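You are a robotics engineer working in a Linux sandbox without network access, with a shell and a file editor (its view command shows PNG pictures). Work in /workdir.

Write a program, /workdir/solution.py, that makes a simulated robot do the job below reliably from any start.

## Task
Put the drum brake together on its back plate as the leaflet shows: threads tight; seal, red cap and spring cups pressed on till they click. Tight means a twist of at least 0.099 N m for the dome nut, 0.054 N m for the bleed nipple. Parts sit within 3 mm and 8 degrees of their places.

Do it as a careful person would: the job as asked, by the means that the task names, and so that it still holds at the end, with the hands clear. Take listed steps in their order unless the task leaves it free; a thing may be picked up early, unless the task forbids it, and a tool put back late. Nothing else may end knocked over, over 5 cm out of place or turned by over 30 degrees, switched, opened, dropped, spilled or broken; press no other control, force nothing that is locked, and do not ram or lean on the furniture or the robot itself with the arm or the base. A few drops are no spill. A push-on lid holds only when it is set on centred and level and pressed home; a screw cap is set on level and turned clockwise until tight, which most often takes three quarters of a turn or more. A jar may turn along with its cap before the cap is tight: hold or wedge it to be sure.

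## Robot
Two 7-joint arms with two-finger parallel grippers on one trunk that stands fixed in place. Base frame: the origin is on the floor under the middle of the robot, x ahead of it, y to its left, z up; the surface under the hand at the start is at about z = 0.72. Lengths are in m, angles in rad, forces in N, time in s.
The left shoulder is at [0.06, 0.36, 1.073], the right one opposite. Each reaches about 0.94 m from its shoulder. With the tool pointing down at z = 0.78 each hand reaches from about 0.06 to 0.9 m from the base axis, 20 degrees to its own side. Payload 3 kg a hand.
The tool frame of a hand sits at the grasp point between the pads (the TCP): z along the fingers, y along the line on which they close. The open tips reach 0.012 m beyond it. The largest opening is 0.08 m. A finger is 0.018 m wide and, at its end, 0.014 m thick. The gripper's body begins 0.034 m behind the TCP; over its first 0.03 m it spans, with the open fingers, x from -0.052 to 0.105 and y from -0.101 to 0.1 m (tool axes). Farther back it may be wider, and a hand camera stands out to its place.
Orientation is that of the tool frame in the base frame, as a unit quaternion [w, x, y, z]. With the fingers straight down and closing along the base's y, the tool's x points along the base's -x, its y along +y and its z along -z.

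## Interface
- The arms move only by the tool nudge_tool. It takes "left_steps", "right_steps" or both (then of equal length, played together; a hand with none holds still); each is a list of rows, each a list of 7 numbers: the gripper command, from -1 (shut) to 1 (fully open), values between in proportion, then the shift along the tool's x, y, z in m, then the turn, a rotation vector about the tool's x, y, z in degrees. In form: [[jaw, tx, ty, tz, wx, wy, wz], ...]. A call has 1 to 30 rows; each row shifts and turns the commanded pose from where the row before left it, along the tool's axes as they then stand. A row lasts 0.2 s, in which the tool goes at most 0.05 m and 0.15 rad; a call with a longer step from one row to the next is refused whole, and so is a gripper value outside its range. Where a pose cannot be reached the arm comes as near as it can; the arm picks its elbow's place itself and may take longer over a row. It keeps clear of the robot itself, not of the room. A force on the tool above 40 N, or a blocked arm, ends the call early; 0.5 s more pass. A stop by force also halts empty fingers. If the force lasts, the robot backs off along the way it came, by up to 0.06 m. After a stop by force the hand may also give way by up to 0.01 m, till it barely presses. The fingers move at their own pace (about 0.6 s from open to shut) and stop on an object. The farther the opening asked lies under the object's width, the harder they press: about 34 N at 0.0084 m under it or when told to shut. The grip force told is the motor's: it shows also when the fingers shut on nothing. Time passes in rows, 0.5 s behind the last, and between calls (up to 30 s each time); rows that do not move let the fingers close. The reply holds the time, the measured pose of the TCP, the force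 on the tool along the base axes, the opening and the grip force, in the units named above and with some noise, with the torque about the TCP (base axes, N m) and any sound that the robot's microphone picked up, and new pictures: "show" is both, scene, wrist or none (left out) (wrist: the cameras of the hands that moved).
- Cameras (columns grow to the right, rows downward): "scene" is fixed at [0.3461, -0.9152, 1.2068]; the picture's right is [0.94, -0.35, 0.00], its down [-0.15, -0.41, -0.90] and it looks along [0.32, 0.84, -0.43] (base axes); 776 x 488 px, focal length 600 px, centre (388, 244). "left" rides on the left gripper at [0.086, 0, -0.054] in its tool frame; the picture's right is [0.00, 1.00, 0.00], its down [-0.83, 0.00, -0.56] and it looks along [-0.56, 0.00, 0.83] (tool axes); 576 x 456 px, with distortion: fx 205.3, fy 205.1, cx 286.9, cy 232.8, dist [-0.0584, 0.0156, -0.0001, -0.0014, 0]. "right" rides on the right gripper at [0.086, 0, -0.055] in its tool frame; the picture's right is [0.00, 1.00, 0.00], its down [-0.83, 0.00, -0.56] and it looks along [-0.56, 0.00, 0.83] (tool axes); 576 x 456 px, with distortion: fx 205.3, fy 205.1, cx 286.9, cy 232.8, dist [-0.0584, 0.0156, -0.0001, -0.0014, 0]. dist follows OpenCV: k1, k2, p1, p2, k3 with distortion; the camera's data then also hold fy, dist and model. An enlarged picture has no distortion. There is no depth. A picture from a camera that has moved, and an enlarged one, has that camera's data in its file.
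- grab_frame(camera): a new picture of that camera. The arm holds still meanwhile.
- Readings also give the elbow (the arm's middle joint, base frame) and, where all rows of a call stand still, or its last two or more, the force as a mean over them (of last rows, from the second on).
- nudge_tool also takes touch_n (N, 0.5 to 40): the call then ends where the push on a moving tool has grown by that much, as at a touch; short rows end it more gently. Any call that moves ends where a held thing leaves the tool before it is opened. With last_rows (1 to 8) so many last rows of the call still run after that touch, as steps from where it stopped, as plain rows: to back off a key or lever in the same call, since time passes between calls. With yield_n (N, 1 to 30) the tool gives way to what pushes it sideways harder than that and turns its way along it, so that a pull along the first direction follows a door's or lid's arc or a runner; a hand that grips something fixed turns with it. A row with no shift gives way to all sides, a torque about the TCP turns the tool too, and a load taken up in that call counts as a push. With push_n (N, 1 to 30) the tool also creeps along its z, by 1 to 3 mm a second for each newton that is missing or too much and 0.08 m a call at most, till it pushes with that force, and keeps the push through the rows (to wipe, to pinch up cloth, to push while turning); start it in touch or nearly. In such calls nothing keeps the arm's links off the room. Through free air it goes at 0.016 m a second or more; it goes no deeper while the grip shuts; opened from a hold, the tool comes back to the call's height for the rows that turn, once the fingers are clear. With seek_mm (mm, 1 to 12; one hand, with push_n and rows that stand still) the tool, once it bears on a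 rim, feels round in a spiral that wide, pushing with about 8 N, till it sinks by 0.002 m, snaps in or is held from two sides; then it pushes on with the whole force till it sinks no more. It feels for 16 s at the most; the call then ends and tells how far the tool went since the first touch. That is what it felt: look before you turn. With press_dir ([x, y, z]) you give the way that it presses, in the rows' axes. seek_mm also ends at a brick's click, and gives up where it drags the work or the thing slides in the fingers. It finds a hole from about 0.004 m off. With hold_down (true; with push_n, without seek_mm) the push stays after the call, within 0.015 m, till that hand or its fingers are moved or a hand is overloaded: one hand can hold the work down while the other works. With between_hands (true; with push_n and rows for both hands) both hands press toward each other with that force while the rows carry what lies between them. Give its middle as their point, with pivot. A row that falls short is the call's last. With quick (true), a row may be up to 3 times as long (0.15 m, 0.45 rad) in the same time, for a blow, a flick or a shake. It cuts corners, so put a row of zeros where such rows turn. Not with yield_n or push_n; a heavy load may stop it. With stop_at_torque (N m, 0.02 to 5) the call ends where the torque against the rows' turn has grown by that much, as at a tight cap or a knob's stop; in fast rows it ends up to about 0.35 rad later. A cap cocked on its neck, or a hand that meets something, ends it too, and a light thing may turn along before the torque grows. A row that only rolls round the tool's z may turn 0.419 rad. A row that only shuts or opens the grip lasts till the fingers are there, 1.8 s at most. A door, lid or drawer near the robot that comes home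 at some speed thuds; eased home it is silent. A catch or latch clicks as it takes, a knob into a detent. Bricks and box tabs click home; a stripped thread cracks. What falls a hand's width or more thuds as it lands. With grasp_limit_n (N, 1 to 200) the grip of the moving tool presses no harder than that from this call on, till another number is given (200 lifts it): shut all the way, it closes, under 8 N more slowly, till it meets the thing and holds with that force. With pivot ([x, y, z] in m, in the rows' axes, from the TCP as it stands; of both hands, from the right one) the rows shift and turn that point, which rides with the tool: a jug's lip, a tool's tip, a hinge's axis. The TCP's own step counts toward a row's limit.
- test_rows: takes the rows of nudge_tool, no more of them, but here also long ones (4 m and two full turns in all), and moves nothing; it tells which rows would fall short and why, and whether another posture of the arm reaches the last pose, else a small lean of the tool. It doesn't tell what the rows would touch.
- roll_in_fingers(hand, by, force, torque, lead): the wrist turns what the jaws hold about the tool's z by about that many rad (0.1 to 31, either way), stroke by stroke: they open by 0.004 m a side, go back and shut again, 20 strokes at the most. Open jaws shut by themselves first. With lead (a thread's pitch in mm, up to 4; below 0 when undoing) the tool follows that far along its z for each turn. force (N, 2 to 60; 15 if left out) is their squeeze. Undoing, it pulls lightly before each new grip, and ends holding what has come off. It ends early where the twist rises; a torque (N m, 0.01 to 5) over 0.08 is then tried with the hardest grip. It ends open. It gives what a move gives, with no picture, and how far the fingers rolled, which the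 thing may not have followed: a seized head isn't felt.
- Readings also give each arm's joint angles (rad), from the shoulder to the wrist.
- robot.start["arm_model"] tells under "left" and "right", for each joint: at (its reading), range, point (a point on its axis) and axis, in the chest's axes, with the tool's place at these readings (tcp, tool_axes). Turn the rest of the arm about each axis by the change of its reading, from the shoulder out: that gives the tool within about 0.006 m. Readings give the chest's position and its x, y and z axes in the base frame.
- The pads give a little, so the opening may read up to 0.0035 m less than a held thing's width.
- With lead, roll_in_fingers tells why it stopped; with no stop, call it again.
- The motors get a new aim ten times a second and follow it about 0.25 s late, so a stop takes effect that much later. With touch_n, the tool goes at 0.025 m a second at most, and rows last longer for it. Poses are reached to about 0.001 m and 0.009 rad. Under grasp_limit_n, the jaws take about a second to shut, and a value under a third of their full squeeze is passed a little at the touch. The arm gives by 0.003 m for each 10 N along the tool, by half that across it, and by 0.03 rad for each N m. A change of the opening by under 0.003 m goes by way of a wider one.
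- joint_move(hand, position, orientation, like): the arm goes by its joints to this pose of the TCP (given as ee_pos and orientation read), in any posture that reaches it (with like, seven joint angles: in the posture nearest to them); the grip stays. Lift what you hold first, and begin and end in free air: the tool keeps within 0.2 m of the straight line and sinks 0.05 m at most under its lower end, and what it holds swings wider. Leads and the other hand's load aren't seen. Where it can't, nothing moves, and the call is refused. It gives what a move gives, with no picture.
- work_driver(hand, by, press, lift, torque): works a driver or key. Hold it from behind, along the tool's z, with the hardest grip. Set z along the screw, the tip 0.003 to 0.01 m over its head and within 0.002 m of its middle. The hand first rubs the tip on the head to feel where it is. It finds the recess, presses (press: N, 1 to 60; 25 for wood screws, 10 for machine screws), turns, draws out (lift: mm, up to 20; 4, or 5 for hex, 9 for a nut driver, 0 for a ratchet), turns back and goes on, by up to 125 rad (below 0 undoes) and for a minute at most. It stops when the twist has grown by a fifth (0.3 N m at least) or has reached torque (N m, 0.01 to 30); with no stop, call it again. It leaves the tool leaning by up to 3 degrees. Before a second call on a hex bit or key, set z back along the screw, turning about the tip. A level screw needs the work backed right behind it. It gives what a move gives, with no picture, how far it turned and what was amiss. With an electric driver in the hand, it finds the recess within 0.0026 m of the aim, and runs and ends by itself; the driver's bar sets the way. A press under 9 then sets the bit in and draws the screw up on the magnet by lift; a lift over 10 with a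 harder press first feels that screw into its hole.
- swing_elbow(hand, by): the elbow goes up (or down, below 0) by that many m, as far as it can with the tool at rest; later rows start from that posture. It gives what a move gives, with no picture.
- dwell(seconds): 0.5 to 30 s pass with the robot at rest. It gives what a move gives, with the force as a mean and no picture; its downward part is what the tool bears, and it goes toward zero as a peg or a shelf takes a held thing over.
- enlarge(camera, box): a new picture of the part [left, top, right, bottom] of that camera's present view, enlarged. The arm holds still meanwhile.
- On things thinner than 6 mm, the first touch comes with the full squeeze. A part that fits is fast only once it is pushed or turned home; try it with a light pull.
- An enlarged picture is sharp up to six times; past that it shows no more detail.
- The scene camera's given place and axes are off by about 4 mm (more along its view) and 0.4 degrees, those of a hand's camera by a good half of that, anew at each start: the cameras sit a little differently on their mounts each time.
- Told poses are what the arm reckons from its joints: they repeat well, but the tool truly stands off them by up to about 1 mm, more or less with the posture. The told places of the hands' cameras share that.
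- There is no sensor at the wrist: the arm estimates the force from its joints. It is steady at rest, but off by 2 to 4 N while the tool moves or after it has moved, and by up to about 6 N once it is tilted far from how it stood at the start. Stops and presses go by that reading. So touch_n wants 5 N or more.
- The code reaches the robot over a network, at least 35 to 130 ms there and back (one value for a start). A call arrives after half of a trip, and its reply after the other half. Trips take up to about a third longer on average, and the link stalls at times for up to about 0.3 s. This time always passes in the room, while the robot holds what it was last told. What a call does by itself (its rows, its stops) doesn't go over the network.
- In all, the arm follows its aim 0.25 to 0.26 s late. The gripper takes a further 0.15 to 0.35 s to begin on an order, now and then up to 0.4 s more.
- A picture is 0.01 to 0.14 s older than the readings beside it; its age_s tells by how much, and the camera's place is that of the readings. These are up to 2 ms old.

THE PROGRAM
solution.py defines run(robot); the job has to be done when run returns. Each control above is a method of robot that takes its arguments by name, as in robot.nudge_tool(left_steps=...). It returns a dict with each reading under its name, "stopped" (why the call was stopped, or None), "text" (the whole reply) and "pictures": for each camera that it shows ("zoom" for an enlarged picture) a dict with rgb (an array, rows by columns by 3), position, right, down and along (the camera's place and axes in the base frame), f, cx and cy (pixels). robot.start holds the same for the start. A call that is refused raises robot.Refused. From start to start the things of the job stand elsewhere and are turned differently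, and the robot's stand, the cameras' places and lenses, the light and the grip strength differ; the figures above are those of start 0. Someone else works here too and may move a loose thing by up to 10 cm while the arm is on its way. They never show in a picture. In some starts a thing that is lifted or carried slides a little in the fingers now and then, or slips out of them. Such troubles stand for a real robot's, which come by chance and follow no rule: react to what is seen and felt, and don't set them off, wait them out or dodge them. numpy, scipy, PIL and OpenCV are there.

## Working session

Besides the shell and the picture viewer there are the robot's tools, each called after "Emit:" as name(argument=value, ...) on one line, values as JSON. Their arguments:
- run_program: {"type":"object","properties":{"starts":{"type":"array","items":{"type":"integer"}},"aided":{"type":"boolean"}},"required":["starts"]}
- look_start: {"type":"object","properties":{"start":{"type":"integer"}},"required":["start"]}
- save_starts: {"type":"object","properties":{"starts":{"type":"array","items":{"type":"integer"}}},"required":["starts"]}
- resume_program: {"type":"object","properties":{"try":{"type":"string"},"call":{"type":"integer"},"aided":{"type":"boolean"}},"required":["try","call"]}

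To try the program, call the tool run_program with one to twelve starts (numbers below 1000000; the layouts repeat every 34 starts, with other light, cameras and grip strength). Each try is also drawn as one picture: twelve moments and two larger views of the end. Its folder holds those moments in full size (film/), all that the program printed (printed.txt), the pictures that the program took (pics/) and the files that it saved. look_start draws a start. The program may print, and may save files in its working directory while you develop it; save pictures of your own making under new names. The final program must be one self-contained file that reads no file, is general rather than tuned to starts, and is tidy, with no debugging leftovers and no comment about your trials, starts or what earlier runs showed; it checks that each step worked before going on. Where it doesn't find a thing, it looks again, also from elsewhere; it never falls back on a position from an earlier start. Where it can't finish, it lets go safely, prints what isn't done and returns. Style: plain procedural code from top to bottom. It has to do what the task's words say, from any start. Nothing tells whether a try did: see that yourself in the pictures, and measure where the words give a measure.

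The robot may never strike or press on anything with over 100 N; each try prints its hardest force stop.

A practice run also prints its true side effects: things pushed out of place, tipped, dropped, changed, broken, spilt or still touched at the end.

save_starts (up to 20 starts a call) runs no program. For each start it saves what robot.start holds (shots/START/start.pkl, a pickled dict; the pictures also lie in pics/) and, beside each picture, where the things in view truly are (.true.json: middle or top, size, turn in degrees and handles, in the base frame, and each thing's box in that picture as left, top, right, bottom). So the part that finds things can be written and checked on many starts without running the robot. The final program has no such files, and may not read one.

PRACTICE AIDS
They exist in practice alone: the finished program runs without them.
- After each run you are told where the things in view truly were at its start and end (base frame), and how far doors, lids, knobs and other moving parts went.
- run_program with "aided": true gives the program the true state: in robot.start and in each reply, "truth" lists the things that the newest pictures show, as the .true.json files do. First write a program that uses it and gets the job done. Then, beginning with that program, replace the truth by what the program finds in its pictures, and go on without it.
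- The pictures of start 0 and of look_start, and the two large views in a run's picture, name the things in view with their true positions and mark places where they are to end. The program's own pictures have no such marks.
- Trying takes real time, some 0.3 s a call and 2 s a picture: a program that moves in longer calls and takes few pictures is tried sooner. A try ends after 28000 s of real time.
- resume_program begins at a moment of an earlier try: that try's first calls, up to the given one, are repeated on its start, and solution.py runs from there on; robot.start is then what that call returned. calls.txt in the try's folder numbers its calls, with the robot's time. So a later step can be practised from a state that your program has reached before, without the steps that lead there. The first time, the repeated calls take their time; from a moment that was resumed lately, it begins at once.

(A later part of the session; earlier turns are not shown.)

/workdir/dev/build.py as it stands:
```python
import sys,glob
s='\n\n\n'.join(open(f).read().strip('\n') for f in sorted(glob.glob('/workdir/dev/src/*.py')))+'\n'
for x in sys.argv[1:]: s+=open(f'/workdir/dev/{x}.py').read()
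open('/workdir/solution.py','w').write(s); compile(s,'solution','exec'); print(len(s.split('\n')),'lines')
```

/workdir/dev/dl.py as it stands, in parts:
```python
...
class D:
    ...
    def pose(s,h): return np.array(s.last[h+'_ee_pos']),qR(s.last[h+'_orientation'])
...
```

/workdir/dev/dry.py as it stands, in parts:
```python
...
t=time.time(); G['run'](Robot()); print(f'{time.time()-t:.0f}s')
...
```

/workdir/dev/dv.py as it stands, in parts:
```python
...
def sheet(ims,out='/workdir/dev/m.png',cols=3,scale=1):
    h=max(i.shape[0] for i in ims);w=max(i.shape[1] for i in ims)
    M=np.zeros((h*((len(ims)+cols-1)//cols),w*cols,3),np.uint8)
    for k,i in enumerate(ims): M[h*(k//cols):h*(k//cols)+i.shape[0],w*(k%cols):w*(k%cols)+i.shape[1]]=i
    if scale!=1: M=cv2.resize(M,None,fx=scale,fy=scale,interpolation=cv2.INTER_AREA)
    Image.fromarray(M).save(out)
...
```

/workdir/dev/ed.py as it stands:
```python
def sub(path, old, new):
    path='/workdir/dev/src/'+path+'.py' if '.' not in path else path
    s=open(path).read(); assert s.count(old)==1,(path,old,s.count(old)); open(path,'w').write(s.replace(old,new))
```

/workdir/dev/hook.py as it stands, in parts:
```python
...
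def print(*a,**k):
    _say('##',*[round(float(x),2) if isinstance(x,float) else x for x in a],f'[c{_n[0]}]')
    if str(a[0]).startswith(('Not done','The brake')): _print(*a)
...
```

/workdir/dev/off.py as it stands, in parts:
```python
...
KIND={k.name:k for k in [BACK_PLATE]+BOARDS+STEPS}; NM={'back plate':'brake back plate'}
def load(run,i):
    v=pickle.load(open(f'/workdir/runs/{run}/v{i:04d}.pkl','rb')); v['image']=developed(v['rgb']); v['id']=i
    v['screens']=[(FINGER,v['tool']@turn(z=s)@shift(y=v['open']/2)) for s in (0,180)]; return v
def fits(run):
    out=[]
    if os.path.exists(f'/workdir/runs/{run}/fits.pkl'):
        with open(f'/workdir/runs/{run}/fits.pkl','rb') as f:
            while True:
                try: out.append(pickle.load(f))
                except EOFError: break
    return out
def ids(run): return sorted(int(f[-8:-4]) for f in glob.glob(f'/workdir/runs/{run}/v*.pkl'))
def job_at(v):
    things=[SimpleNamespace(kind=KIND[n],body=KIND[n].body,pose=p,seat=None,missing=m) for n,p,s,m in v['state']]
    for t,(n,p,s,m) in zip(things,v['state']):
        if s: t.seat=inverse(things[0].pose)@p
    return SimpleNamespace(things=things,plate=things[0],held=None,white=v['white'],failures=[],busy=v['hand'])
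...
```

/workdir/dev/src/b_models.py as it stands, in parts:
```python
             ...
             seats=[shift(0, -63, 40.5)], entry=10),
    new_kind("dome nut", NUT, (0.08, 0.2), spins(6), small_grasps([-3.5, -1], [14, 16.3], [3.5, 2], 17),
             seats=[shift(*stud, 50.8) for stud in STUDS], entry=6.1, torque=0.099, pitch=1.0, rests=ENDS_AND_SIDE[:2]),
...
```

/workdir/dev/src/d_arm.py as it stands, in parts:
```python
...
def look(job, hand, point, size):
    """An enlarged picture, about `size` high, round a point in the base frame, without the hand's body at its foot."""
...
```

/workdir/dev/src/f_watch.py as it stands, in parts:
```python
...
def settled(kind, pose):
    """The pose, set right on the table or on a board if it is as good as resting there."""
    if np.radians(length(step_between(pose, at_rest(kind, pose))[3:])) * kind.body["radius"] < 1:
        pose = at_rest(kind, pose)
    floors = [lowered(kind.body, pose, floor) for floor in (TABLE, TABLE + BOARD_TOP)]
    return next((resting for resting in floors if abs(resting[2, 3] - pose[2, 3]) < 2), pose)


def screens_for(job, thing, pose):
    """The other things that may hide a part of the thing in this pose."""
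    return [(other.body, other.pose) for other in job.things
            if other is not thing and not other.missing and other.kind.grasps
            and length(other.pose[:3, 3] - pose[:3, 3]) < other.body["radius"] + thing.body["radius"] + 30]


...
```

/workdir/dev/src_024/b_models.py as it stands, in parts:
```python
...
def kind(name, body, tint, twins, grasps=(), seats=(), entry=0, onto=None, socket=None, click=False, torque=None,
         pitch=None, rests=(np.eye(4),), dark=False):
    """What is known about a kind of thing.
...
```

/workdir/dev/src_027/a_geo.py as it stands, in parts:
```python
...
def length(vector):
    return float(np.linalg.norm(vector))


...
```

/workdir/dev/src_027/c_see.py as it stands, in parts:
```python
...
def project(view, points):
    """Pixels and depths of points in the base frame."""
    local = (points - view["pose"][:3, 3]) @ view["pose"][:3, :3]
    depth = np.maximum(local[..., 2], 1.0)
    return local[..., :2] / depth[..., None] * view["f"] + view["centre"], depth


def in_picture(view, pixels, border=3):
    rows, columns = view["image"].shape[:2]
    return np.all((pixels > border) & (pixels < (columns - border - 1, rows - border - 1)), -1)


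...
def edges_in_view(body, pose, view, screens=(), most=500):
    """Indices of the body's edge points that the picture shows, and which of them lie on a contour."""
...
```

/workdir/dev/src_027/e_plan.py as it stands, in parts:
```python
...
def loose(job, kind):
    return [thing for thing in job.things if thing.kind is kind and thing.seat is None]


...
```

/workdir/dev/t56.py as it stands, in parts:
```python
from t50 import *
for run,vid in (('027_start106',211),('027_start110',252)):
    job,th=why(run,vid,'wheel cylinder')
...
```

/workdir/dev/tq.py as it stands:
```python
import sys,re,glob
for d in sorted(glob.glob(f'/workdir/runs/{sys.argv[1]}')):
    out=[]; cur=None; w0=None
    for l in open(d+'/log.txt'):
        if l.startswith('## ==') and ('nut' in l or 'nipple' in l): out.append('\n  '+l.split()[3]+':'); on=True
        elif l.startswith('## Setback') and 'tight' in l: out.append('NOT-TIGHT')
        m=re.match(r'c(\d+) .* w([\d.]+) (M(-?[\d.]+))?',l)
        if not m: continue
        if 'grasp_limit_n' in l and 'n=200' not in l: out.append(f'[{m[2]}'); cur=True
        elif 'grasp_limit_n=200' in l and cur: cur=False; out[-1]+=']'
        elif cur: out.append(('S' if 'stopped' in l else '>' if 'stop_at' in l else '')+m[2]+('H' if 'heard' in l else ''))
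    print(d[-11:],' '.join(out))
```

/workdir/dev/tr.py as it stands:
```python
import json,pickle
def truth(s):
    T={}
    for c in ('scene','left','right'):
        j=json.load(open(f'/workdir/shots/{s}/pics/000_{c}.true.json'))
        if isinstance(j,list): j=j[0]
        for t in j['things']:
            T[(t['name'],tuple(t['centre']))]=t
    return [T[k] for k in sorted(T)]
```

View /workdir/dev/m.png

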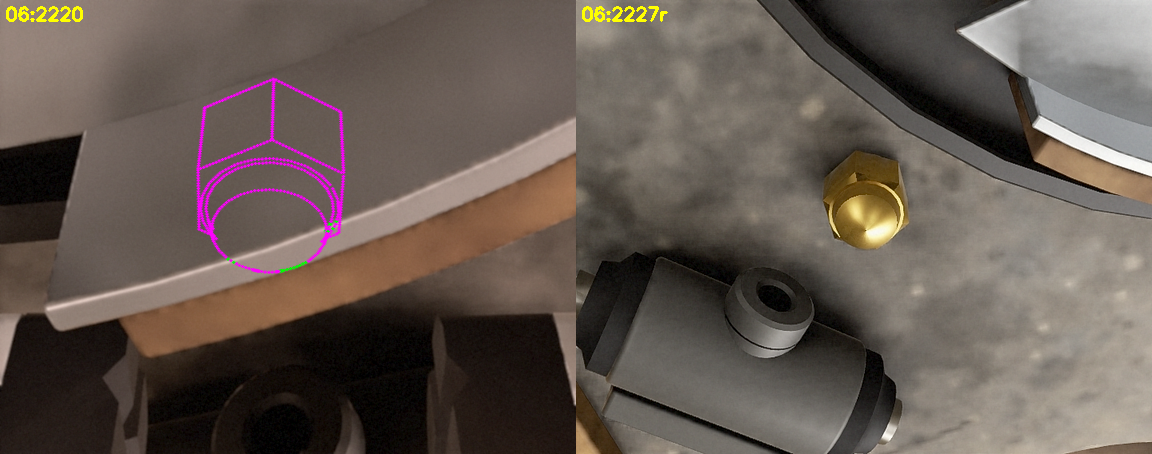

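```bash
cd /workdir/dev; python3 - <<'E'
from ed import sub
sub('f_watch','''def sight(job, hand, thing, within=6):
    """Looks at a resting thing from close by and corrects its pose; tells whether it is there."""
    view = look(job, hand, thing.pose[:3, 3], 2 * (thing.body["radius"] + within) + 10)
    thing.pose = settled(thing.kind, thing.pose)
''','''def screened(job, thing, view):
    """Whether other things hide nearly all of the thing in this view."""
    whole, shown = (len(edges_in_view(thing.body, thing.pose, view, screens)[0])
                    for screens in ((), screens_for(job, thing, thing.pose)))
    return shown < 0.2 * whole


def sight(job, hand, thing, within=6):
    """Looks at a resting thing from close by and corrects its pose; tells whether it may be there."""
    view = look(job, hand, thing.pose[:3, 3], 2 * (thing.body["radius"] + within) + 10)
    thing.pose = settled(thing.kind, thing.pose)
    if screened(job, thing, view):
        return True
''')
E
cat > t57.py <<'E'
from off import *
v=load('027_start106',2220); job=job_at(v)
th=min(loose(job,KIND['dome nut']),key=lambda t:length(t.pose[:2,3]-(582,-151)))
print(th.pose[:3,3],screened(job,th,v))
import glob
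n=0
for run in [os.path.basename(p) for p in glob.glob('/workdir/runs/027_start[345][0-9]')]:
    for f in fits(run):
        if f['by']=='sight':
            v=load(run,f['ids'][0]); job=job_at(v); th=min([t for t in job.things if t.kind.name==f['name']],key=lambda t:length((t.pose-f['before'])[:3,3])); th.pose=f['before']
            w,s=(len(edges_in_view(th.body,th.pose,v,sc)[0]) for sc in ((),screens_for(job,th,th.pose))); n+=1
            if s<.7*w: print(run,f['name'],f['ids'],w,s,round(f['met'],2))
print(n)
E
python3 t57.py; python3 lint.py; python3 build.py hook; python3 dry.py 35 | tail -5 & python3 dry.py 102 | tail -5; wait
```

```text
[ 582.06 -151.49  728.5 ] True
137
undefined x top
undefined pin top
undefined stud top
undefined y top
undefined r top
undefined z top
undefined end top
undefined side top
undefined solid top
undefined box top
undefined corner top
undefined spin top
undefined grasp top
undefined row top
unused in new_kind {'body', 'onto', 'seats', 'grasps', 'rests', 'torque', 'dark', 'click', 'twins', 'socket', 'entry', 'pitch', 'name', 'tint'}
shadows in new_kind {'grasps'}
2051 lines
== hub seal [ 826. -261.  726.] [c144] == wheel cylinder [700. -56. 742.] [c168] == bleed nipple [ 508. -116.  732.] [c189] == dust cap [ 708. -363.  727.] [c228] == brake shoe [609. 373. 744.] [c252] == brake shoe [608. 497. 744.] [c274] == anchor link [ 655. -283.  740.] [c295] == dome nut [486.  57. 729.] [c317] Setback: the dome nut is not where it should be. [c320] == dome nut [435.  90. 727.] [c345] restand? dome nut [c345] restood True 6s [c365] == dome nut [ 672. -149.  738.] [c406] == adjuster strut [689. 212. 733.] [c445] == steady spring [ 628. -144.  736.] [c468] == steady spring [ 488. -204.  727.] [c490] == spring cup [ 595. -231.  739.] [c512] ==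 spring cup [ 595. -293.  739.] [c536] The brake is put together. [c560] end cpu 16s sim 561s 
The brake is put together.
18s
== hub seal [ 826. -261.  726.] [c152] CHAOS drop hub seal [ 9.  6. 91.] [c164] Setback: the hub seal was dropped. [c164] == hub seal [435. -30. 726.] [c171] == wheel cylinder [700. -56. 742.] [c195] == bleed nipple [ 508. -116.  732.] [c217] CHAOS drop bleed nipple [ 9. 55. 97.] [c229] Setback: the bleed nipple was dropped. [c229] == bleed nipple [480. -75. 726.] [c272] restand? bleed nipple [c272] restood False 20s [c272] == dust cap [ 708. -363.  727.] [c313] == brake shoe [609. 373. 744.] [c337] CHAOS drop brake shoe [-19.  -3. 122.] [c349] Setback: the brake shoe was dropped. [c349] == brake shoe [405. 195. 735.] [c356] == brake shoe [608. 497. 744.] [c378] CHAOS drop brake shoe [-46.  -3. 122.] [c390] Setback: the brake shoe was dropped. [c390] == brake shoe [405. 195. 735.] [c409] == anchor link [ 655. -283.  740.] [c430] == dome nut [486.  57. 729.] [c452] CHAOS drop dome nut [  -7. -124.  116.] [c462] Setback: the dome nut was dropped. [c462] == dome nut [435.  90. 728.] [c477] == dome nut [ 672. -149.  738.] [c517] CHAOS drop dome nut [ 88. -16. 116.] [c529] Setback: the dome nut was dropped. [c529] == dome nut [480. -75. 728.] [c536] == adjuster strut [689. 212. 733.] [c574] Setback: the adjuster strut is not on its seat. [c597] == adjuster strut [420. 180. 730.] [c611] == steady spring [ 628. -144.  736.] [c633] CHAOS drop steady spring [  1.   5. 114.] [c646] Setback: the steady spring was dropped. [c646] == steady spring [450. -30. 727.] [c692] == steady spring 
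The brake is put together.
57s
```

Emit:
run_program(starts=[52,47])

```text
start 52: the program ran to its end; ended at 1602 s after 523 calls; force stops 0; side effects: none; picture: runs/029_start52/film.png
truly, at the start (base frame, m): brake back plate middle [0.545, 0.033, 0.75], turned 24.0 degrees; brake shoe middle [0.655, 0.418, 0.744], turned 90.0 degrees; steady spring middle [0.555, -0.123, 0.726], turned 89.0 degrees; brake shoe middle [0.655, 0.272, 0.745], turned -141.0 degrees; steady spring middle [0.834, 0.042, 0.727], turned 84.0 degrees; adjuster strut middle [0.755, 0.106, 0.731], turned 163.0 degrees; anchor link middle [0.655, -0.333, 0.741], turned -90.0 degrees; wheel cylinder middle [0.517, -0.316, 0.742], turned 52.0 degrees; dome nut middle [0.616, -0.112, 0.727], turned 161.0 degrees; spring cup middle [0.595, -0.281, 0.739], turned -90.0 degrees; dome nut middle [0.795, -0.226, 0.728], turned 100.0 degrees; spring cup middle [0.595, -0.343, 0.739], turned -90.0 degrees; bleed nipple middle [0.621, -0.174, 0.74], turned 97.0 degrees; dust cap middle [0.747, 0.002, 0.727], turned -118.0 degrees; hub seal middle [0.715, -0.249, 0.735], turned 170.0 degrees; spring board middle [0.655, -0.25, 0.729], turned -90.0 degrees
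truly, at the end (base frame, m): brake back plate middle [0.545, 0.033, 0.75], turned 24.0 degrees; brake shoe middle [0.655, 0.418, 0.744], turned 90.0 degrees; steady spring middle [0.555, -0.123, 0.726], turned 89.0 degrees; brake shoe middle [0.655, 0.272, 0.745], turned -141.0 degrees; steady spring middle [0.834, 0.042, 0.727], turned 84.0 degrees; adjuster strut middle [0.755, 0.106, 0.731], turned 163.0 degrees; anchor link middle [0.655, -0.333, 0.741], turned -90.0 degrees; wheel cylinder middle [0.517, -0.316, 0.742], turned 52.0 degrees; dome nut middle [0.616, -0.112, 0.727], turned 161.0 degrees; spring cup middle [0.595, -0.281, 0.739], turned -90.0 degrees; dome nut middle [0.795, -0.226, 0.728], turned 100.0 degrees; spring cup middle [0.595, -0.343, 0.739], turned -90.0 degrees; bleed nipple middle [0.615, -0.248, 0.735], turned -32.0 degrees; dust cap middle [0.747, 0.002, 0.727], turned -118.0 degrees; hub seal middle [0.715, -0.249, 0.735], turned 170.0 degrees; shoe board middle [0.655, 0.33, 0.731], turned -90.0 degrees
Not done: hub seal, wheel cylinder, bleed nipple, dust cap, brake shoe, brake shoe, anchor link, dome nut, dome nut, adjuster strut, steady spring, steady spring, spring cup, spring cup.

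start 47: the program ran to its end; ended at 1577 s after 755 calls; force stops 0; side effects: none; picture: runs/029_start47/film.png
truly, at the start (base frame, m): brake back plate middle [0.58, 0.15, 0.75], turned -71.0 degrees; brake shoe middle [0.58, 0.544, 0.744], turned 91.0 degrees; steady spring middle [0.657, -0.047, 0.736], turned -76.0 degrees; brake shoe middle [0.582, 0.452, 0.744], turned -89.0 degrees; steady spring middle [0.709, -0.115, 0.727], turned 32.0 degrees; adjuster strut middle [0.584, 0.347, 0.746], turned 1.0 degrees; anchor link middle [0.603, -0.233, 0.741], turned -90.0 degrees; wheel cylinder middle [0.547, -0.317, 0.742], turned 112.0 degrees; dome nut middle [0.452, -0.211, 0.728], turned -164.0 degrees; spring cup middle [0.543, -0.181, 0.739], turned -90.0 degrees; dome nut middle [0.799, -0.258, 0.728], turned -24.0 degrees; spring cup middle [0.543, -0.243, 0.739], turned -90.0 degrees; bleed nipple middle [0.674, -0.301, 0.731], turned 127.0 degrees; dust cap middle [0.673, -0.001, 0.727], turned 25.0 degrees; hub seal middle [0.468, -0.061, 0.726], turned -67.0 degrees; shoe board middle [0.582, 0.456, 0.731], turned -89.0 degrees
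truly, at the end (base frame, m): brake back plate middle [0.552, 0.122, 0.75], turned -71.0 degrees; brake shoe middle [0.534, 0.165, 0.757], turned 109.0 degrees; steady spring middle [0.53, 0.184, 0.766], turned -64.0 degrees; brake shoe middle [0.564, 0.077, 0.757], turned -71.0 degrees; steady spring middle [0.573, 0.061, 0.766], turned 117.0 degrees; adjuster strut middle [0.584, 0.133, 0.763], turned 109.0 degrees; anchor link middle [0.492, 0.101, 0.761], turned -71.0 degrees; wheel cylinder middle [0.612, 0.144, 0.756], turned 107.0 degrees; dome nut middle [0.485, 0.122, 0.771], turned 66.0 degrees; spring cup middle [0.53, 0.185, 0.777], turned -57.0 degrees; dome nut middle [0.499, 0.082, 0.771], turned -116.0 degrees; spring cup middle [0.573, 0.06, 0.777], turned -52.0 degrees; bleed nipple middle [0.612, 0.144, 0.785], turned -49.0 degrees; dust cap middle [0.612, 0.144, 0.794], turned 31.0 degrees; hub seal middle [0.552, 0.122, 0.753], turned -59.0 degrees; shoe board middle [0.582, 0.456, 0.731], turned -89.0 degrees
The brake is put together.
```

```bash
cd /workdir/runs; grep -E "^#|exam" 029_start52/log.txt | cut -c1-150 | head -120; grep -E "^##" 029_start47/log.txt | cut -c1-100; cd ../dev; python3 tq.py '029_start47'
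```

```text
   exam back plate v[48, 50] sure 0.73 at [543.6  33.1 720.3] up [-0.  0.  1.] 4.0s
#> found back plate [543.6  33.1 720. ] up [ 0. -0.  1.] [c50]
   exam spring board v[54, 56] sure 0.61 at [ 653.7 -250.6  720.3] up [-0.  0.  1.] 3.9s
#> found spring board [ 653.7 -250.6  720. ] up [ 0. -0.  1.] [c56]
   exam shoe board v[60, 62] sure 0.76 at [654.4 329.6 719.9] up [-0.   -0.01  1.  ] 3.0s
#> found shoe board [654.4 329.6 720.7] up [-0.   -0.01  1.  ] [c62]
   exam brake shoe v[65, 67] sure 0.74 at [654.4 271.4 743.6] up [-0.  0.  1.] 3.9s
#> found brake shoe [654.4 271.4 743.8] up [ 0. -0.  1.] [c67]
   exam brake shoe v[70, 72] sure 0.83 at [654.8 417.5 742.8] up [ 0.01 -0.   -1.  ] 4.0s
#> found brake shoe [654.8 417.5 743.8] up [-0.  0. -1.] [c72]
   exam anchor link v[76, 78] sure 0.81 at [ 654.5 -333.4  740. ] up [ 0. -0.  1.] 3.9s
#> found anchor link [ 654.5 -333.4  740. ] up [-0.  0.  1.] [c78]
   exam adjuster strut v[83, 85] sure 0.64 at [754.3 105.6 732.2] up [0.   0.07 1.  ] 4.3s
#> found adjuster strut [754.3 105.6 733.2] up [0.   0.07 1.  ] [c85]
   exam wheel cylinder v[90, 93] sure 0.65 at [ 516.9 -316.4  742.4] up [-0. -0.  1.] 4.2s
#> found wheel cylinder [ 516.9 -316.4  742. ] up [0. 0. 1.] [c93]
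   exam hub seal v[97, 100] sure 0.66 at [ 715.1 -249.6  735.3] up [0. 0. 1.] 3.5s
#> found hub seal [ 715.1 -249.6  735. ] up [-0. -0.  1.] [c100]
   exam steady spring v[105, 107] sure 0.64 at [833.6  41.8 726. ] up [-0.01  0.    1.  ] 8.2s
#> found steady spring [833.6  41.8 726.9] up [ 0. -0.  1.] [c107]
   exam steady spring v[110, 112] sure 0.61 at [ 554.7 -122.9  726. ] up [ 0.07 -1.   -0.01] 8.7s
#> found steady spring [ 554.7 -122.9  726.6] up [-0. -1.  0.] [c112]
   exam dust cap v[115, 117] sure 0.89 at [746.    2.1 726.4] up [ 0. -0.  1.] 3.5s
#> found dust cap [746.    2.1 727. ] up [-0.  0.  1.] [c117]
   exam spring cup v[122, 125] sure 0.63 at [ 594.9 -343.4  739.1] up [0. 0. 1.] 10.2s
#> found spring cup [ 594.9 -343.4  739.1] up [-0. -0.  1.] [c125]
   exam spring cup v[129, 132] sure 0.64 at [ 596.  -281.8  738. ] up [0.02 0.   1.  ] 9.9s
#> found spring cup [ 596.  -281.8  738. ] up [-0. -0.  1.] [c132]
   exam dome nut v[136, 139] sure 0.71 at [ 794.9 -226.7  729.6] up [-0. -0.  1.] 3.9s
#> found dome nut [ 794.9 -226.7  728.5] up [0. 0. 1.] [c139]
   exam dome nut v[143, 146] sure 0.56 at [ 617.  -111.4  727.1] up [-0.01  1.   -0.05] 13.2s
#> found dome nut [ 617.  -111.4  727.1] up [0. 1. 0.] [c146]
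   exam bleed nipple v[150, 153] sure -0.00 at [ 630.6 -170.2  727.7] up [-0.07  1.    0.01] 7.2s
   exam bleed nipple v[157, 160] sure 0.15 at [578.4 -15.9 752.6] up [-0.02  0.04  1.  ] 14.7s
   exam bleed nipple v[165, 167] sure 0.21 at [689.3 125.  733.6] up [0.02 0.98 0.2 ] 13.1s
   exam bleed nipple v[173, 176] sure 0.26 at [ 533.  -323.9  739.3] up [ 0.19 -0.02 -0.98] 11.7s
   exam bleed nipple v[184, 187] sure 0.21 at [932.4 275.7 734.5] up [-0.08 -0.91 -0.41] 11.9s
   exam bleed nipple v[234, 236] sure 0.29 at [555.5 -26.3 765.9] up [-0.03  1.   -0.06] 14.1s
   exam bleed nipple v[242, 245] sure 0.20 at [ 515.  -302.2  764.9] up [ 0.1   0.99 -0.06] 13.7s
   exam bleed nipple v[249, 252] sure 0.18 at [545.4 -22.2 740.4] up [-0.02 -0.1   0.99] 13.8s
   exam bleed nipple v[257, 260] sure 0.00 at [ 516.4 -313.9  753. ] up [0.01 0.29 0.96] 8.0s
   exam bleed nipple v[265, 267] sure 0.23 at [830.3 396.5 733. ] up [-0.03  0.99 -0.12] 13.4s
   exam bleed nipple v[271, 273] sure 0.23 at [636.3  92.7 742. ] up [ 0.25 -0.3   0.92] 11.1s
   exam bleed nipple v[278, 281] sure 0.19 at [ 560.2 -366.4  725.9] up [-0.24  0.92  0.3 ] 13.4s
   exam bleed nipple v[289, 292] sure 0.21 at [917.6 299.3 724.2] up [ 0.19  0.97 -0.15] 14.0s
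   exam bleed nipple v[297, 300] sure 0.00 at [ 515.6 -313.5  752. ] up [-0.17  0.28  0.95] 7.4s
## Setback: the left arm does not get there. [c321]
   exam bleed nipple v[377, 379] sure 0.22 at [689.4 125.1 733.6] up [0.02 0.97 0.24] 13.1s
   exam bleed nipple v[384, 387] sure 0.00 at [ 517.5 -316.   752.6] up [-0.    0.09  1.  ] 6.1s
   exam bleed nipple v[391, 394] sure 0.00 at [ 517.  -316.8  752.9] up [-0.04 -0.02  1.  ] 6.6s
   exam bleed nipple v[398, 401] sure 0.22 at [582.4 -14.1 764.5] up [ 0.32 -0.13  0.94] 14.4s
   exam bleed nipple v[406, 408] sure 0.29 at [818.3 398.7 746.3] up [-0.02  0.91  0.41] 12.6s
   exam bleed nipple v[452, 454] sure 0.27 at [569.8 -11.8 785.1] up [-0.22  0.01  0.98] 13.0s
   exam bleed nipple v[457, 459] sure 0.15 at [547.2 -45.1 780.1] up [0.05 0.1  0.99] 7.7s
   exam bleed nipple v[462, 464] sure 0.28 at [555.4 -26.  766.7] up [-0.04  1.   -0.08] 12.7s
   exam bleed nipple v[469, 472] sure 0.00 at [ 520.3 -312.9  752.5] up [0.44 0.1  0.89] 7.8s
   exam bleed nipple v[476, 479] sure 0.17 at [480.1   3.3 793.1] up [ 0.45  0.68 -0.58] 14.0s
   exam bleed nipple v[488, 490] sure 0.19 at [933.  277.9 762.2] up [ 0.41  0.67 -0.63] 12.4s
   exam bleed nipple v[493, 495] sure 0.21 at [560.4 -40.6 732.9] up [-0.05 -0.07  1.  ] 14.4s
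   exam bleed nipple v[498, 500] sure 0.01 at [553.2 -32.5 734.4] up [0.1  0.11 0.99] 8.5s
   exam bleed nipple v[503, 505] sure 0.23 at [561.  -41.4 738.6] up [-0.12  0.12  0.99] 13.2s
## Setback: the left arm does not get there. [c521]
## Not done: hub seal, wheel cylinder, bleed nipple, dust cap, brake shoe, brake shoe, anchor link, dome nut, dome nut, adjuster strut, steady spring,
## end cpu 743s sim 1602s
## == hub seal [468. -61. 726.] [c149]
## == wheel cylinder [ 547. -317.  742.] [c172]
## == bleed nipple [ 674. -301.  732.] [c193]
## == dust cap [672.  -1. 727.] [c301]
## == brake shoe [582. 452. 744.] [c325]
## == brake shoe [580. 544. 744.] [c346]
## == anchor link [ 603. -233.  740.] [c368]
## == dome nut [ 452. -211.  729.] [c391]
## == dome nut [ 799. -258.  729.] [c501]
## == adjuster strut [583. 347. 748.] [c616]
## == steady spring [657. -47. 736.] [c639]
## == steady spring [ 709. -115.  727.] [c661]
## Setback: the steady spring is not where it should be. [c665]
## == steady spring [ 714. -176.  727.] [c679]
## == spring cup [ 543. -181.  739.] [c700]
## == spring cup [ 543. -243.  738.] [c728]
## The brake is put together. [c755]
## end cpu 376s sim 1577s
029_start47 
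  nipple: [11.4 11.4 11.4 11.4] [11.4 11.4 11.4 11.4] [11.4 11.4 11.4 11.4] [11.4 11.4 11.4 11.4] [11.4 11.4 11.4 11.4] [11.3 11.1 11.1 11.1] [11.1 11.1 11.1 11.1] [11.1 11.1 11.1 11.1] [11.1 11.1 11.1 11.1 11.1 11.1 11.1 11.1 11.1 11.1 11.1 11.1] [11.1 11.1 11.1 11.1 11.4 12.3] 
  nut: [13.7 13.7 13.7 13.5] [13.7 13.5 13.7 13.7] [13.7 13.7 13.7 13.7] [13.5 13.5 13.5 13.5] [13.7 13.5 13.5 13.5] [13.7 13.7 13.7 13.7] [13.7 13.5 13.7 13.7] [13.7 13.7 13.7 13.7 13.5 13.5 13.5 13.5 13.5 13.5 13.5 13.5] [13.5 13.5 13.5 13.5 13.5 13.5 13.5 13.7 13.7 14.0 15.2] 
  nut: [13.5 13.5 13.5 13.5] [13.5 13.5 13.5 13.5] [13.5 13.5 13.5 13.5] [13.5 13.5 13.5 13.5] [13.5 13.5 13.5 13.5] [13.5 13.5 13.5 13.5] [13.5 13.5 13.5 13.5] [13.5 13.5 13.5 13.5 13.5 13.5 13.5 13.5 13.5 13.5 13.5 13.5] [13.5 13.5 13.5 13.5 13.5 13.5 13.5 13.5 13.5 13.5 13.5 13.5 13.7] [13.7 14.8]
```

```bash
cd /workdir/dev; cat > t58.py <<'E'
from off import *
run='029_start52'; P=np.array([615,-248,735.]); ims=[]
for i in ids(run):
    v=load(run,i); px,d=project(v,P)
    if in_picture(v,px[None],30)[0]:
        x,y=px.astype(int); s=v['f']/d; r=int(45*s)
        im=np.pad(v['rgb'],((r,r),(r,r),(0,0)))[y:y+2*r,x:x+2*r]; im=cv2.resize(im,(300,300),interpolation=cv2.INTER_CUBIC)
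        cv2.putText(im,f'{i} {s:.1f}',(5,20),0,.6,(255,255,0),2); ims.append(im)
print(len(ims)); sheet(ims[:20],cols=5)
E
python3 t58.py; sed -n '/^c315 /,/^c325 /p' ../runs/029_start52/log.txt | cut -c1-330
```

```text
15
c315 t1049 swing by=0.3 [205.2 539.7 966.4] F [-0.9  0.  -0.7] w80.0 M0.220 left hand out of reach, approached as far as the arm can: row 1
c316 t1053 nudge left_steps=16 [ 559.8  359.6 1039.5] F [-0.7  1.6 -1.3] w80.0  
c317 t1057 joint position=[0.56, 0.36, 1.04] orientation=[0.0, 0.0, 1.0, 0.0] like=[0.0, 0.0, 0.0, 2.1, 0.0, 1.0, 0.0] [ 560.   360.4 1040.6] F [-1.   0.7 -2.4] w80.0 M0.200 
c318 t1062 nudge left_steps=17 [240.9 493.3 978.1] F [-0.3  1.  -0.3] w80.0  left hand out of reach, approached as far as the arm can: row 13 (row 13: joint 2, 4 at its end (1 is at the shoulder); short by 0.013 m and 0.0 rad)
c319 t1062 swing by=0.3 [240.7 493.1 978.2] F [ 0.1  1.1 -0.5] w80.0 M0.250 left hand out of reach, approached as far as the arm can: row 1
c320 t1064 nudge left_steps=6 [236.6 497.6 978. ] F [-0.4  0.8 -1.2] w80.0  left hand out of reach, approached as far as the arm can: row 2 (row 2: joint 2, 4 at its end (1 is at the shoulder); short by 0.008 m and 0.0 rad)
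c321 t1064 swing by=0.3 [236.5 497.4 978. ] F [-0.5  0.5 -1.1] w80.0 M0.210 left hand out of reach, approached as far as the arm can: row 1
## Setback: the left arm does not get there. [c321]
c322 t1065 nudge left_steps=1 grasp_limit_n=200 [236.5 497.4 978. ] F [-0.4  0.5 -1.2] w80.0 M0.180 
c323 t1067 nudge left_steps=7 [ 236.   497.9 1018. ] F [-0.1  0.7 -1.5] w80.0  
c324 t1070 nudge left_steps=14 [ 475.7  329.5 1149.7] F [-0.4  1.4 -0.9] w80.0  
c326 t1073 nudge left_steps=11 [380.8 500.5 999.4] F [-0.7  1.  -1.2] w80.0  
c327 t1076 swing by=0.3 [380.4 500.9 999.4] F [-1.   0.9 -1.5] w80.0 M0.010 left hand out of reach, approached as far as the arm can: row 1
c328 t1079 nudge right_steps=12 [ 476.2 -300.5 1150.6] F [-1.   0.7 -0.9] w80.0  
c329 t1080 swing by=0.3 [ 476.1 -300.7 1150.3] F [ 0.1  0.8 -0.3] w80.0 M0.070 right hand out of reach, approached as far as the arm can: row 1
c331 t1083 nudge right_steps=13 [ 476.6   -0.3 1149.7] F [-0.9  0.  -0.2] w80.0  
c332 t1084 swing by=0.3 [ 476.6   -0.4 1149.7] F [-0.6 -0.1 -0.2] w80.0 M-0.010 right hand out of reach, approached as far as the arm can: row 1
c334 t1087 nudge right_steps=10 [355.6   1.1 965.9] F [-0.5  0.1 -0.2] w80.0  
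c335 t1088 swing by=0.3 [355.8   1.2 966. ] F [-0.5  0.3 -0.4] w80.0 M-0.050 right hand out of reach, approached as far as the arm can: row 1
c337 t1090 nudge right_steps=9 [546.3  -0.7 965. ] F [-1.2  0.1  0.2] w80.0  
c338 t1091 swing by=0.3 [546.   -0.4 965.1] F [-0.4  0.3  0.8] w80.0 M-0.030 right hand out of reach, approached as far as the arm can: row 1
c340 t1094 nudge right_steps=9 [735.9  -0.7 964. ] F [-0.9  0.  -0.6] w80.0  
c341 t1095 swing by=0.3 [735.8  -1.  964.1] F [ 0.5  0.4 -0.6] w80.0 M-0.060 right hand out of reach, approached as far as the arm can: row 1
c343 t1098 nudge right_steps=10 [ 735.7 -209.1  965.7] F [-0.8  1.   0.1] w80.0  
c344 t1099 swing by=0.3 [ 735.7 -209.   965.8] F [-0.3  0.2 -1.3] w80.0 M-0.070 right hand out of reach, approached as far as the arm can: row 1
c346 t1102 nudge right_steps=9 [ 545.4 -209.1  965.1] F [-1.2  0.3 -0.6] w80.0  
c347 t1102 swing by=0.3 [ 545.6 -209.   965.1] F [-1.3  0.3 -0.7] w80.0 M-0.090 right hand out of reach, approached as far as the arm can: row 1
c349 t1105 nudge right_steps=9 [ 356.1 -211.   965.9] F [-0.1  0.7  0. ] w80.0  
c350 t1106 swing by=0.3 [ 356.1 -210.8  965.8] F [-0.5  0.8  0.2] w80.0 M0.090 right hand out of reach, approached as far as the arm can: row 1
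c352 t1109 nudge right_steps=10 [ 355.9 -420.3  965.3] F [-0.2  0.7  0.6] w80.0  
c353 t1110 swing by=0.3 [ 356.3 -419.7  965.6] F [-0.4  0.7 -0.3] w80.0 M-0.030 right hand out of reach, approached as far as the arm can: row 1
c355 t1113 nudge right_steps=9 [ 545.6 -420.7  965.4] F [-0.1 -0.4 -0.7] w80.0  
c356 t1114 swing by=0.3 [ 546.1 -421.   965.5] F [-0.2 -0.4 -0.1] w80.0 M-0.140 right hand out of reach, approached as far as the arm can: row 1
c358 t1116 nudge right_steps=9 [ 735.1 -418.9  963.5] F [-0.7  0.5  0.2] w80.0  
c359 t1117 swing by=0.3 [ 735.9 -419.5  964.4] F [-0.1 -0.1 -0.9] w80.0 M-0.090 right hand out of reach, approached as far as the arm can: row 1
c361 t1121 nudge right_steps=15 [ 379.8 -500.  1000.9] F [-1.3  0.1 -0.9] w80.0  
c362 t1122 swing by=0.3 [ 380.1 -499.6 1001. ] F [-0.4  0.6  0.1] w80.0 M-0.050 right hand out of reach, approached as far as the arm can: row 1
c363 t1126 nudge left_steps=18 [734.6 218.2 965.8] F [-0.7  1.2 -1. ] w80.0  
c365 t1129 nudge left_steps=9 [546.3 221.  965. ] F [ 0.3  0.6 -0.4] w80.0  
c367 t1131 nudge left_steps=9 [355.6 219.7 965.4] F [-0.5  0.6 -0.3] w80.0  
c369 t1134 nudge left_steps=10 [356.5 440.2 964.2] F [-0.8 -0.4 -0.4] w80.0  
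c371 t1136 nudge left_steps=9 [546.3 439.8 964.4] F [-0.5  1.5 -0.1] w80.0  
c373 t1139 nudge left_steps=9 [735.9 440.  965.1] F [-0.9  0.7 -1.3] w80.0  
c375 t1158 nudge left_steps=1 grasp_limit_n=200 [735.8 440.  965.4] F [-0.3  1.  -1.2] w80.0 M0.260 
c376 t1161 nudge left_steps=14 [676.5 129.9 822.9] F [ 0.3  1.9 -1.5] w80.0  
c378 t1165 nudge left_steps=16 [678.7 130.2 822.7] F [ 0.   1.3 -1. ] w80.0  
   exam bleed nipple v[377, 379] sure 0.22 at [689.4 125.1 733.6] up [0.02 0.97 0.24] 13.1s
c380 t1179 nudge right_steps=1 grasp_limit_n=200 [ 380.1 -499.9 1001. ] F [ 0.3  0.1 -0.4] w80.0 M-0.010 
c381 t1183 nudge left_steps=19 [ 379.1  499.2 1001.9] F [-0.4  0.9 -1. ] w80.0  
c382 t1187 nudge right_steps=13 [ 521.1 -323.3  817.7] F [-0.4  0.  -0.2] w80.0  
c383 t1188 swing by=0.3 [ 521.2 -323.3  817.8] F [-0.8  0.4 -1.3] w80.0 M0.030 right hand out of reach, approached as far as the arm can: row 1
c385 t1192 nudge right_steps=16 [ 519.8 -323.3  816.4] F [-0.6  0.8 -0.8] w80.0  
c386 t1193 swing by=0.3 [ 519.9 -323.6  816.5] F [-0.5  0.2 -0.6] w80.0 M0.060 right hand out of reach, approached as far as the arm can: row 1
   exam bleed nipple v[384, 387] sure 0.00 at [ 517.5 -316.   752.6] up [-0.    0.09  1.  ] 6.1s
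c388 t1200 nudge right_steps=1 grasp_limit_n=200 [ 519.8 -323.3  816.5] F [-0.4  0.8  0.2] w80.0 M0.030 
c389 t1203 nudge right_steps=16 [ 520.5 -311.   820.4] F [-1.   0.6  0.4] w80.0  
c390 t1205 swing by=0.3 [ 520.5 -311.5  820.4] F [-0.3 -0.3  0.2] w80.0 M-0.070 right hand out of reach, approached as far as the arm can: row 1
c392 t1209 nudge right_steps=16 [ 520.9 -311.   820.9] F [-0.7  0.  -0.1] w80.0  
c393 t1210 swing by=0.3 [ 520.9 -311.3  820.9] F [-0.1  0.6 -0.2] w80.0 M-0.070 right hand out of reach, approached as far as the arm can: row 1
   exam bleed nipple v[391, 394] sure 0.00 at [ 517.  -316.8  752.9] up [-0.04 -0.02  1.  ] 6.6s
c395 t1217 nudge right_steps=1 grasp_limit_n=200 [ 520.9 -311.1  820.9] F [-0.1  0.5 -0.3] w80.0 M-0.050 
c396 t1220 nudge right_steps=13 [583.9 -15.8 822.3] F [-0.8  0.5 -0.1] w80.0  
c397 t1222 swing by=0.3 [583.8 -16.  822.4] F [-0.2 -0.6 -0.2] w80.0 M-0.060 right hand out of reach, approached as far as the arm can: row 1
c399 t1225 nudge right_steps=16 [585.5 -17.1 822.4] F [-0.3 -0.5  0.2] w80.0  
c400 t1227 swing by=0.3 [585.3 -16.8 822.8] F [ 0.5 -0.1 -0.9] w80.0 M-0.110 right hand out of reach, approached as far as the arm can: row 1
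   exam bleed nipple v[398, 401] sure 0.22 at [582.4 -14.1 764.5] up [ 0.32 -0.13  0.94] 14.4s
c402 t1242 nudge left_steps=1 grasp_limit_n=200 [ 379.3  499.  1001.9] F [ 0.9  0.4 -0.7] w80.0 M-0.020 
c403 t1247 nudge right_steps=21 [ 381.2 -501.1 1000.8] F [-0.4 -0.1  0.1] w80.0  
c404 t1248 swing by=0.3 [ 381.5 -500.4 1000.8] F [-0.7  0.3 -0.5] w80.0 M0.030 right hand out of reach, approached as far as the arm can: row 1
c405 t1252 nudge left_steps=19 [830.2 394.8 816.5] F [-0.2  1.4  0.1] w80.0  
c407 t1256 nudge left_steps=16 [830.  397.2 817.9] F [ 0.6  1.  -0.5] w80.0  
   exam bleed nipple v[406, 408] sure 0.29 at [818.3 398.7 746.3] up [-0.02  0.91  0.41] 12.6s
c409 t1273 nudge left_steps=19 [379.7 500.7 998.9] F [ 0.4  0.3 -1.3] w80.0  
c410 t1277 nudge right_steps=17 [383.  -56.9 964.9] F [-0.7 -0.9  1.9] w80.0  
c411 t1278 swing by=0.3 [382.7 -57.  964.7] F [-1.1 -0.6  1.7] w80.0 M0.030 right hand out of reach, approached as far as the arm can: row 1
c413 t1281 nudge right_steps=9 [572.6 -56.9 964.4] F [-0.7  0.5  0.1] w80.0  
c414 t1282 swing by=0.3 [572.5 -57.  964.6] F [-0.6 -0.6 -0.6] w80.0 M-0.020 right hand out of reach, approached as far as the arm can: row 1
c416 t1284 nudge right_steps=9 [762.4 -56.7 964.3] F [ 0.2 -0.9 -1.1] w80.0  
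c417 t1286 swing by=0.3 [763.2 -56.2 965.2] F [-0.1 -0.3 -0.4] w80.0 M0.050 right hand out of reach, approached as far as the arm can: row 1
c419 t1288 nudge right_steps=10 [ 762.8 -266.7  965.1] F [-0.3  0.5  0. ] w80.0  
c420 t1290 swing by=0.3 [ 762.9 -266.9  965.2] F [-0.6  0.3  1. ] w80.0 M0.000 right hand out of reach, approached as far as the arm can: row 1
c422 t1292 nudge right_steps=9 [ 571.7 -266.4  964.5] F [-0.1 -0.1  0.1] w80.0  
c423 t1293 swing by=0.3 [ 571.7 -266.3  964.5] F [-0.2  0.   0.2] w80.0 M0.050 right hand out of reach, approached as far as the arm can: row 1
c425 t1296 nudge right_steps=9 [ 382.5 -266.6  965.1] F [ 0.4  0.6 -0.2] w80.0  
c426 t1297 swing by=0.3 [ 382.8 -266.3  965.3] F [-0.6  0.5  0.5] w80.0 M-0.050 right hand out of reach, approached as far as the arm can: row 1
c428 t1299 nudge right_steps=10 [ 381.8 -476.9  964.3] F [-0.9  0.9 -1.2] w80.0  
c429 t1300 swing by=0.3 [ 382.  -476.4  964.3] F [-0.5  0.5  0.5] w80.0 M-0.040 right hand out of reach, approached as far as the arm can: row 1
c431 t1303 nudge right_steps=9 [ 572.9 -477.   964.8] F [-1.   0.   0.8] w80.0  
c432 t1304 swing by=0.3 [ 572.7 -477.3  964.9] F [-0.7 -0.2  0.1] w80.0 M-0.050 right hand out of reach, approached as far as the arm can: row 1
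c434 t1307 nudge right_steps=9 [ 762.5 -475.9  964.4] F [-0.7 -0.1  0.9] w80.0  
c435 t1308 swing by=0.3 [ 762.3 -476.4  964.8] F [-0.1 -0.3  0.8] w80.0 M-0.070 right hand out of reach, approached as far as the arm can: row 1
c437 t1312 nudge right_steps=16 [ 379.9 -498.9  999.7] F [0.2 1.  0.6] w80.0  
c438 t1316 nudge left_steps=17 [762.6 277.4 964.8] F [-0.3  0.8 -1. ] w80.0  
c440 t1318 nudge left_steps=9 [572.4 277.4 965.2] F [ 0.4  0.9 -1. ] w80.0  
c442 t1321 nudge left_steps=9 [382.8 277.6 963.6] F [ 0.6 -0.2 -0.4] w80.0  
c444 t1324 nudge left_steps=10 [382.5 496.2 965.5] F [ 0.   0.  -2.1] w80.0  
c446 t1326 nudge left_steps=9 [572.9 496.6 964.8] F [-0.4  1.4 -1.1] w80.0  
c448 t1328 nudge left_steps=9 [761.9 496.7 965.8] F [ 0.   0.6 -1.4] w80.0  
c450 t1359 nudge left_steps=1 grasp_limit_n=200 [761.9 496.8 965.8] F [-0.2  0.6 -1. ] w80.0 M0.060 
c451 t1364 nudge left_steps=21 [577.1 -15.9 844.8] F [-0.2  0.4 -1.7] w80.0  
c453 t1368 nudge left_steps=16 [576.2 -15.4 841.9] F [ 0.   0.8 -1.2] w80.0  
   exam bleed nipple v[452, 454] sure 0.27 at [569.8 -11.8 785.1] up [-0.22  0.01  0.98] 13.0s
c455 t1382 nudge left_steps=1 grasp_limit_n=200 [576.2 -15.4 841.9] F [-0.1  1.1 -1.3] w80.0 M0.050 
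c456 t1386 nudge left_steps=17 [546.1 -47.8 863.7] F [-0.1  0.5 -0.9] w80.0  
c458 t1390 nudge left_steps=16 [546.4 -47.8 864.1] F [ 0.2  0.2 -1.7] w80.0  
   exam bleed nipple v[457, 459] sure 0.15 at [547.2 -45.1 780.1] up [0.05 0.1  0.99] 7.7s
c460 t1398 nudge left_steps=1 grasp_limit_n=200 [546.3 -47.8 864.1] F [-0.1  0.3 -1.3] w80.0 M0.220 
c461 t1402 nudge left_steps=16 [558.4 -15.  843.8] F [ 0.4  0.8 -0.7] w80.0  
c463 t1406 nudge left_steps=16 [559.8 -14.3 843.7] F [-0.2  1.  -1.6] w80.0  
   exam bleed nipple v[462, 464] sure 0.28 at [555.4 -26.  766.7] up [-0.04  1.   -0.08] 12.7s
c465 t1420 nudge right_steps=1 grasp_limit_n=200 [ 380.1 -498.9  999.8] F [-0.6 -0.1  0.9] w80.0 M0.080 
c466 t1424 nudge left_steps=21 [ 378.7  499.5 1000.1] F [-0.5  1.3 -1.2] w80.0  
c467 t1428 nudge right_steps=13 [ 525.2 -317.3  825.5] F [-0.8  1.1  0.7] w80.0  
c468 t1429 swing by=0.3 [ 525.1 -317.2  826. ] F [ 0.4 -0.1  0. ] w80.0 M-0.040 right hand out of reach, approached as far as the arm can: row 1
c470 t1433 nudge right_steps=16 [ 524.2 -316.6  824.7] F [-0.4  0.2 -0.4] w80.0  
c471 t1434 swing by=0.3 [ 524.1 -316.7  824.6] F [-1.4 -0.1 -0.8] w80.0 M0.020 right hand out of reach, approached as far as the arm can: row 1
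   exam bleed nipple v[469, 472] sure 0.00 at [ 520.3 -312.9  752.5] up [0.44 0.1  0.89] 7.8s
c473 t1443 nudge right_steps=1 grasp_limit_n=200 [ 524.1 -316.5  824.7] F [-0.6  0.7 -0.9] w80.0 M0.010 
c474 t1446 nudge right_steps=14 [496.   22.7 844.1] F [0.  0.  0.3] w80.0  
c475 t1448 swing by=0.3 [496.   22.8 844.2] F [-1.6  0.8  0. ] w80.0 M0.160 right hand out of reach, approached as far as the arm can: row 1
c477 t1452 nudge right_steps=16 [497.6  22.5 845.3] F [-1.4 -0.2  0.1] w80.0  
c478 t1452 swing by=0.3 [497.5  22.6 845.2] F [-1.5  0.4 -0.6] w80.0 M0.080 right hand out of reach, approached as far as the arm can: row 1
   exam bleed nipple v[476, 479] sure 0.17 at [480.1   3.3 793.1] up [ 0.45  0.68 -0.58] 14.0s
c480 t1467 nudge left_steps=1 grasp_limit_n=200 [ 378.9  499.4 1000.1] F [-1.   1.3 -1. ] w80.0 M0.090 
c481 t1474 nudge right_steps=30 [ 403.6 -394.6  972.5] F [-0.5 -0.3  0.4] w80.0  
c482 t1476 nudge right_steps=8 [ 380.3 -499.2 1003.2] F [-0.4  0.8  0. ] w80.0  
c483 t1477 swing by=0.3 [ 380.9 -498.6 1003.2] F [-0.5  0.9 -1.2] w80.0 M0.000 right hand out of reach, approached as far as the arm can: row 1
c484 t1479 nudge right_steps=4 [ 379.7 -500.   999.7] F [-0.7  0.4  0.4] w80.0  
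c485 t1480 swing by=0.3 [ 379.8 -500.1 1000. ] F [-0.4 -0.1  0.8] w80.0 M0.020 right hand out of reach, approached as far as the arm can: row 1
c486 t1485 nudge left_steps=22 [904.2 271.7 836.5] F [-0.7  1.8 -0.3] w80.0  
c487 t1486 nudge left_steps=4 [903.4 270.  839.6] F [-0.8  0.9 -0.8] w80.0  
c489 t1491 nudge left_steps=21 [903.5 269.  821.4] F [-1.   1.3 -0.6] w80.0  
   exam bleed nipple v[488, 490] sure 0.19 at [933.  277.9 762.2] up [ 0.41  0.67 -0.63] 12.4s
c491 t1504 nudge left_steps=1 grasp_limit_n=200 [903.5 269.1 821.5] F [-1.2  1.3 -0.9] w80.0 M0.120 
c492 t1510 nudge left_steps=25 [522.3 -30.2 844.9] F [ 0.4  1.6 -1.2] w80.0  
c494 t1514 nudge left_steps=16 [521.8 -30.3 845.4] F [-0.5  0.9 -0.1] w80.0  
   exam bleed nipple v[493, 495] sure 0.21 at [560.4 -40.6 732.9] up [-0.05 -0.07  1.  ] 14.4s
c496 t1529 nudge left_steps=1 grasp_limit_n=200 [521.5 -30.1 845.2] F [-0.4  0.9  0.3] w80.0 M0.150 
c497 t1533 nudge left_steps=16 [550.6 -37.2 826.6] F [-0.5  0.6 -0.7] w80.0  
c499 t1537 nudge left_steps=16 [550.1 -38.9 826.9] F [-0.1  1.2 -1.1] w80.0  
   exam bleed nipple v[498, 500] sure 0.01 at [553.2 -32.5 734.4] up [0.1  0.11 0.99] 8.5s
c501 t1546 nudge left_steps=1 grasp_limit_n=200 [550.1 -38.8 826.8] F [-0.3  1.3 -1.1] w80.0 M0.070 
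c502 t1550 nudge left_steps=16 [528.8 -43.2 844.3] F [-0.4  0.6 -0.9] w80.0  
c504 t1554 nudge left_steps=16 [528.7 -42.6 843.9] F [-1.5  0.1 -0.9] w80.0  
   exam bleed nipple v[503, 505] sure 0.23 at [561.  -41.4 738.6] up [-0.12  0.12  0.99] 13.2s
c506 t1573 nudge left_steps=26 [736.3 639.7 964.2] F [ 0.1  0.3 -0.8] w80.0  
c508 t1575 nudge left_steps=9 [546.5 640.6 966.2] F [ 0.9 -0.4 -1.2] w80.0  
c510 t1578 nudge left_steps=9 [356.  639.4 965.7] F [ 1.   0.7 -0.3] w80.0  
c512 t1580 nudge left_steps=10 [211.6 542.3 965.1] F [ 0.   0.2 -0.9] w80.0  left hand out of reach, approached as far as the arm can: row 8 (row 8: joint 4 at its end (1 is at the shoulder); short by 0.028 m and 0.0 rad)
c513 t1581 swing by=0.3 [211.5 542.5 965. ] F [ 0.4  0.6 -0.7] w80.0 M-0.050 left hand out of reach, approached as far as the arm can: row 1
c514 t1582 nudge left_steps=5 [211.5 542.5 965. ] F [ 0.6  0.6 -0.8] w80.0  left hand out of reach, approached as far as the arm can: row 2 (row 2: joint 4 at its end (1 is at the shoulder); short by 0.012 m and 0.0 rad)
c515 t1583 swing by=0.3 [211.5 542.5 965. ] F [ 0.6  0.6 -0.8] w80.0 M-0.030 left hand out of reach, approached as far as the arm can: row 1
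c516 t1587 nudge left_steps=16 [ 561.4  361.9 1039.5] F [ 0.8 -0.5 -0.7] w80.0  
c517 t1590 joint position=[0.56, 0.36, 1.04] orientation=[0.0, 0.0, 1.0, 0.0] like=[0.0, 0.0, 0.0, 2.1, 0.0, 1.0, 0.0] [ 559.7  359.9 1039.9] F [-0.1  0.6 -0.8] w80.0 M0.080 
c518 t1595 nudge left_steps=17 [240.9 494.  979.4] F [-0.2  0.6 -0.7] w80.0  left hand out of reach, approached as far as the arm can: row 13 (row 13: joint 2, 4 at its end (1 is at the shoulder); short by 0.013 m and 0.0 rad)
c519 t1596 swing by=0.3 [240.8 493.8 979.4] F [-0.8  0.5 -0.7] w80.0 M0.020 left hand out of reach, approached as far as the arm can: row 1
c520 t1597 nudge left_steps=6 [236.1 497.4 979.4] F [-0.4  0.8 -0.9] w80.0  left hand out of reach, approached as far as the arm can: row 2 (row 2: joint 2, 4 at its end (1 is at the shoulder); short by 0.008 m and 0.0 rad)
c521 t1598 swing by=0.3 [236.  497.3 979.4] F [-0.6  1.1 -0.8] w80.0 M0.180 left hand out of reach, approached as far as the arm can: row 1
## Setback: the left arm does not get there. [c521]
c522 t1600 nudge left_steps=8 [379.9 499.7 999.9] F [-0.2  0.9 -1.1] w80.0  
c523 t1602 swing by=0.3 [379.8 499.9 999.4] F [ 0.2  1.6 -1. ] w80.0 M0.170 left hand out of reach, approached as far as the arm can: row 1
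## Not done: hub seal, wheel cylinder, bleed nipple, dust cap, brake shoe, brake shoe, anchor link, dome nut, dome nut, adjuster strut, steady spring, steady spring, spring cup, spring cup. [c523]
## end cpu 743s sim 1602s
```

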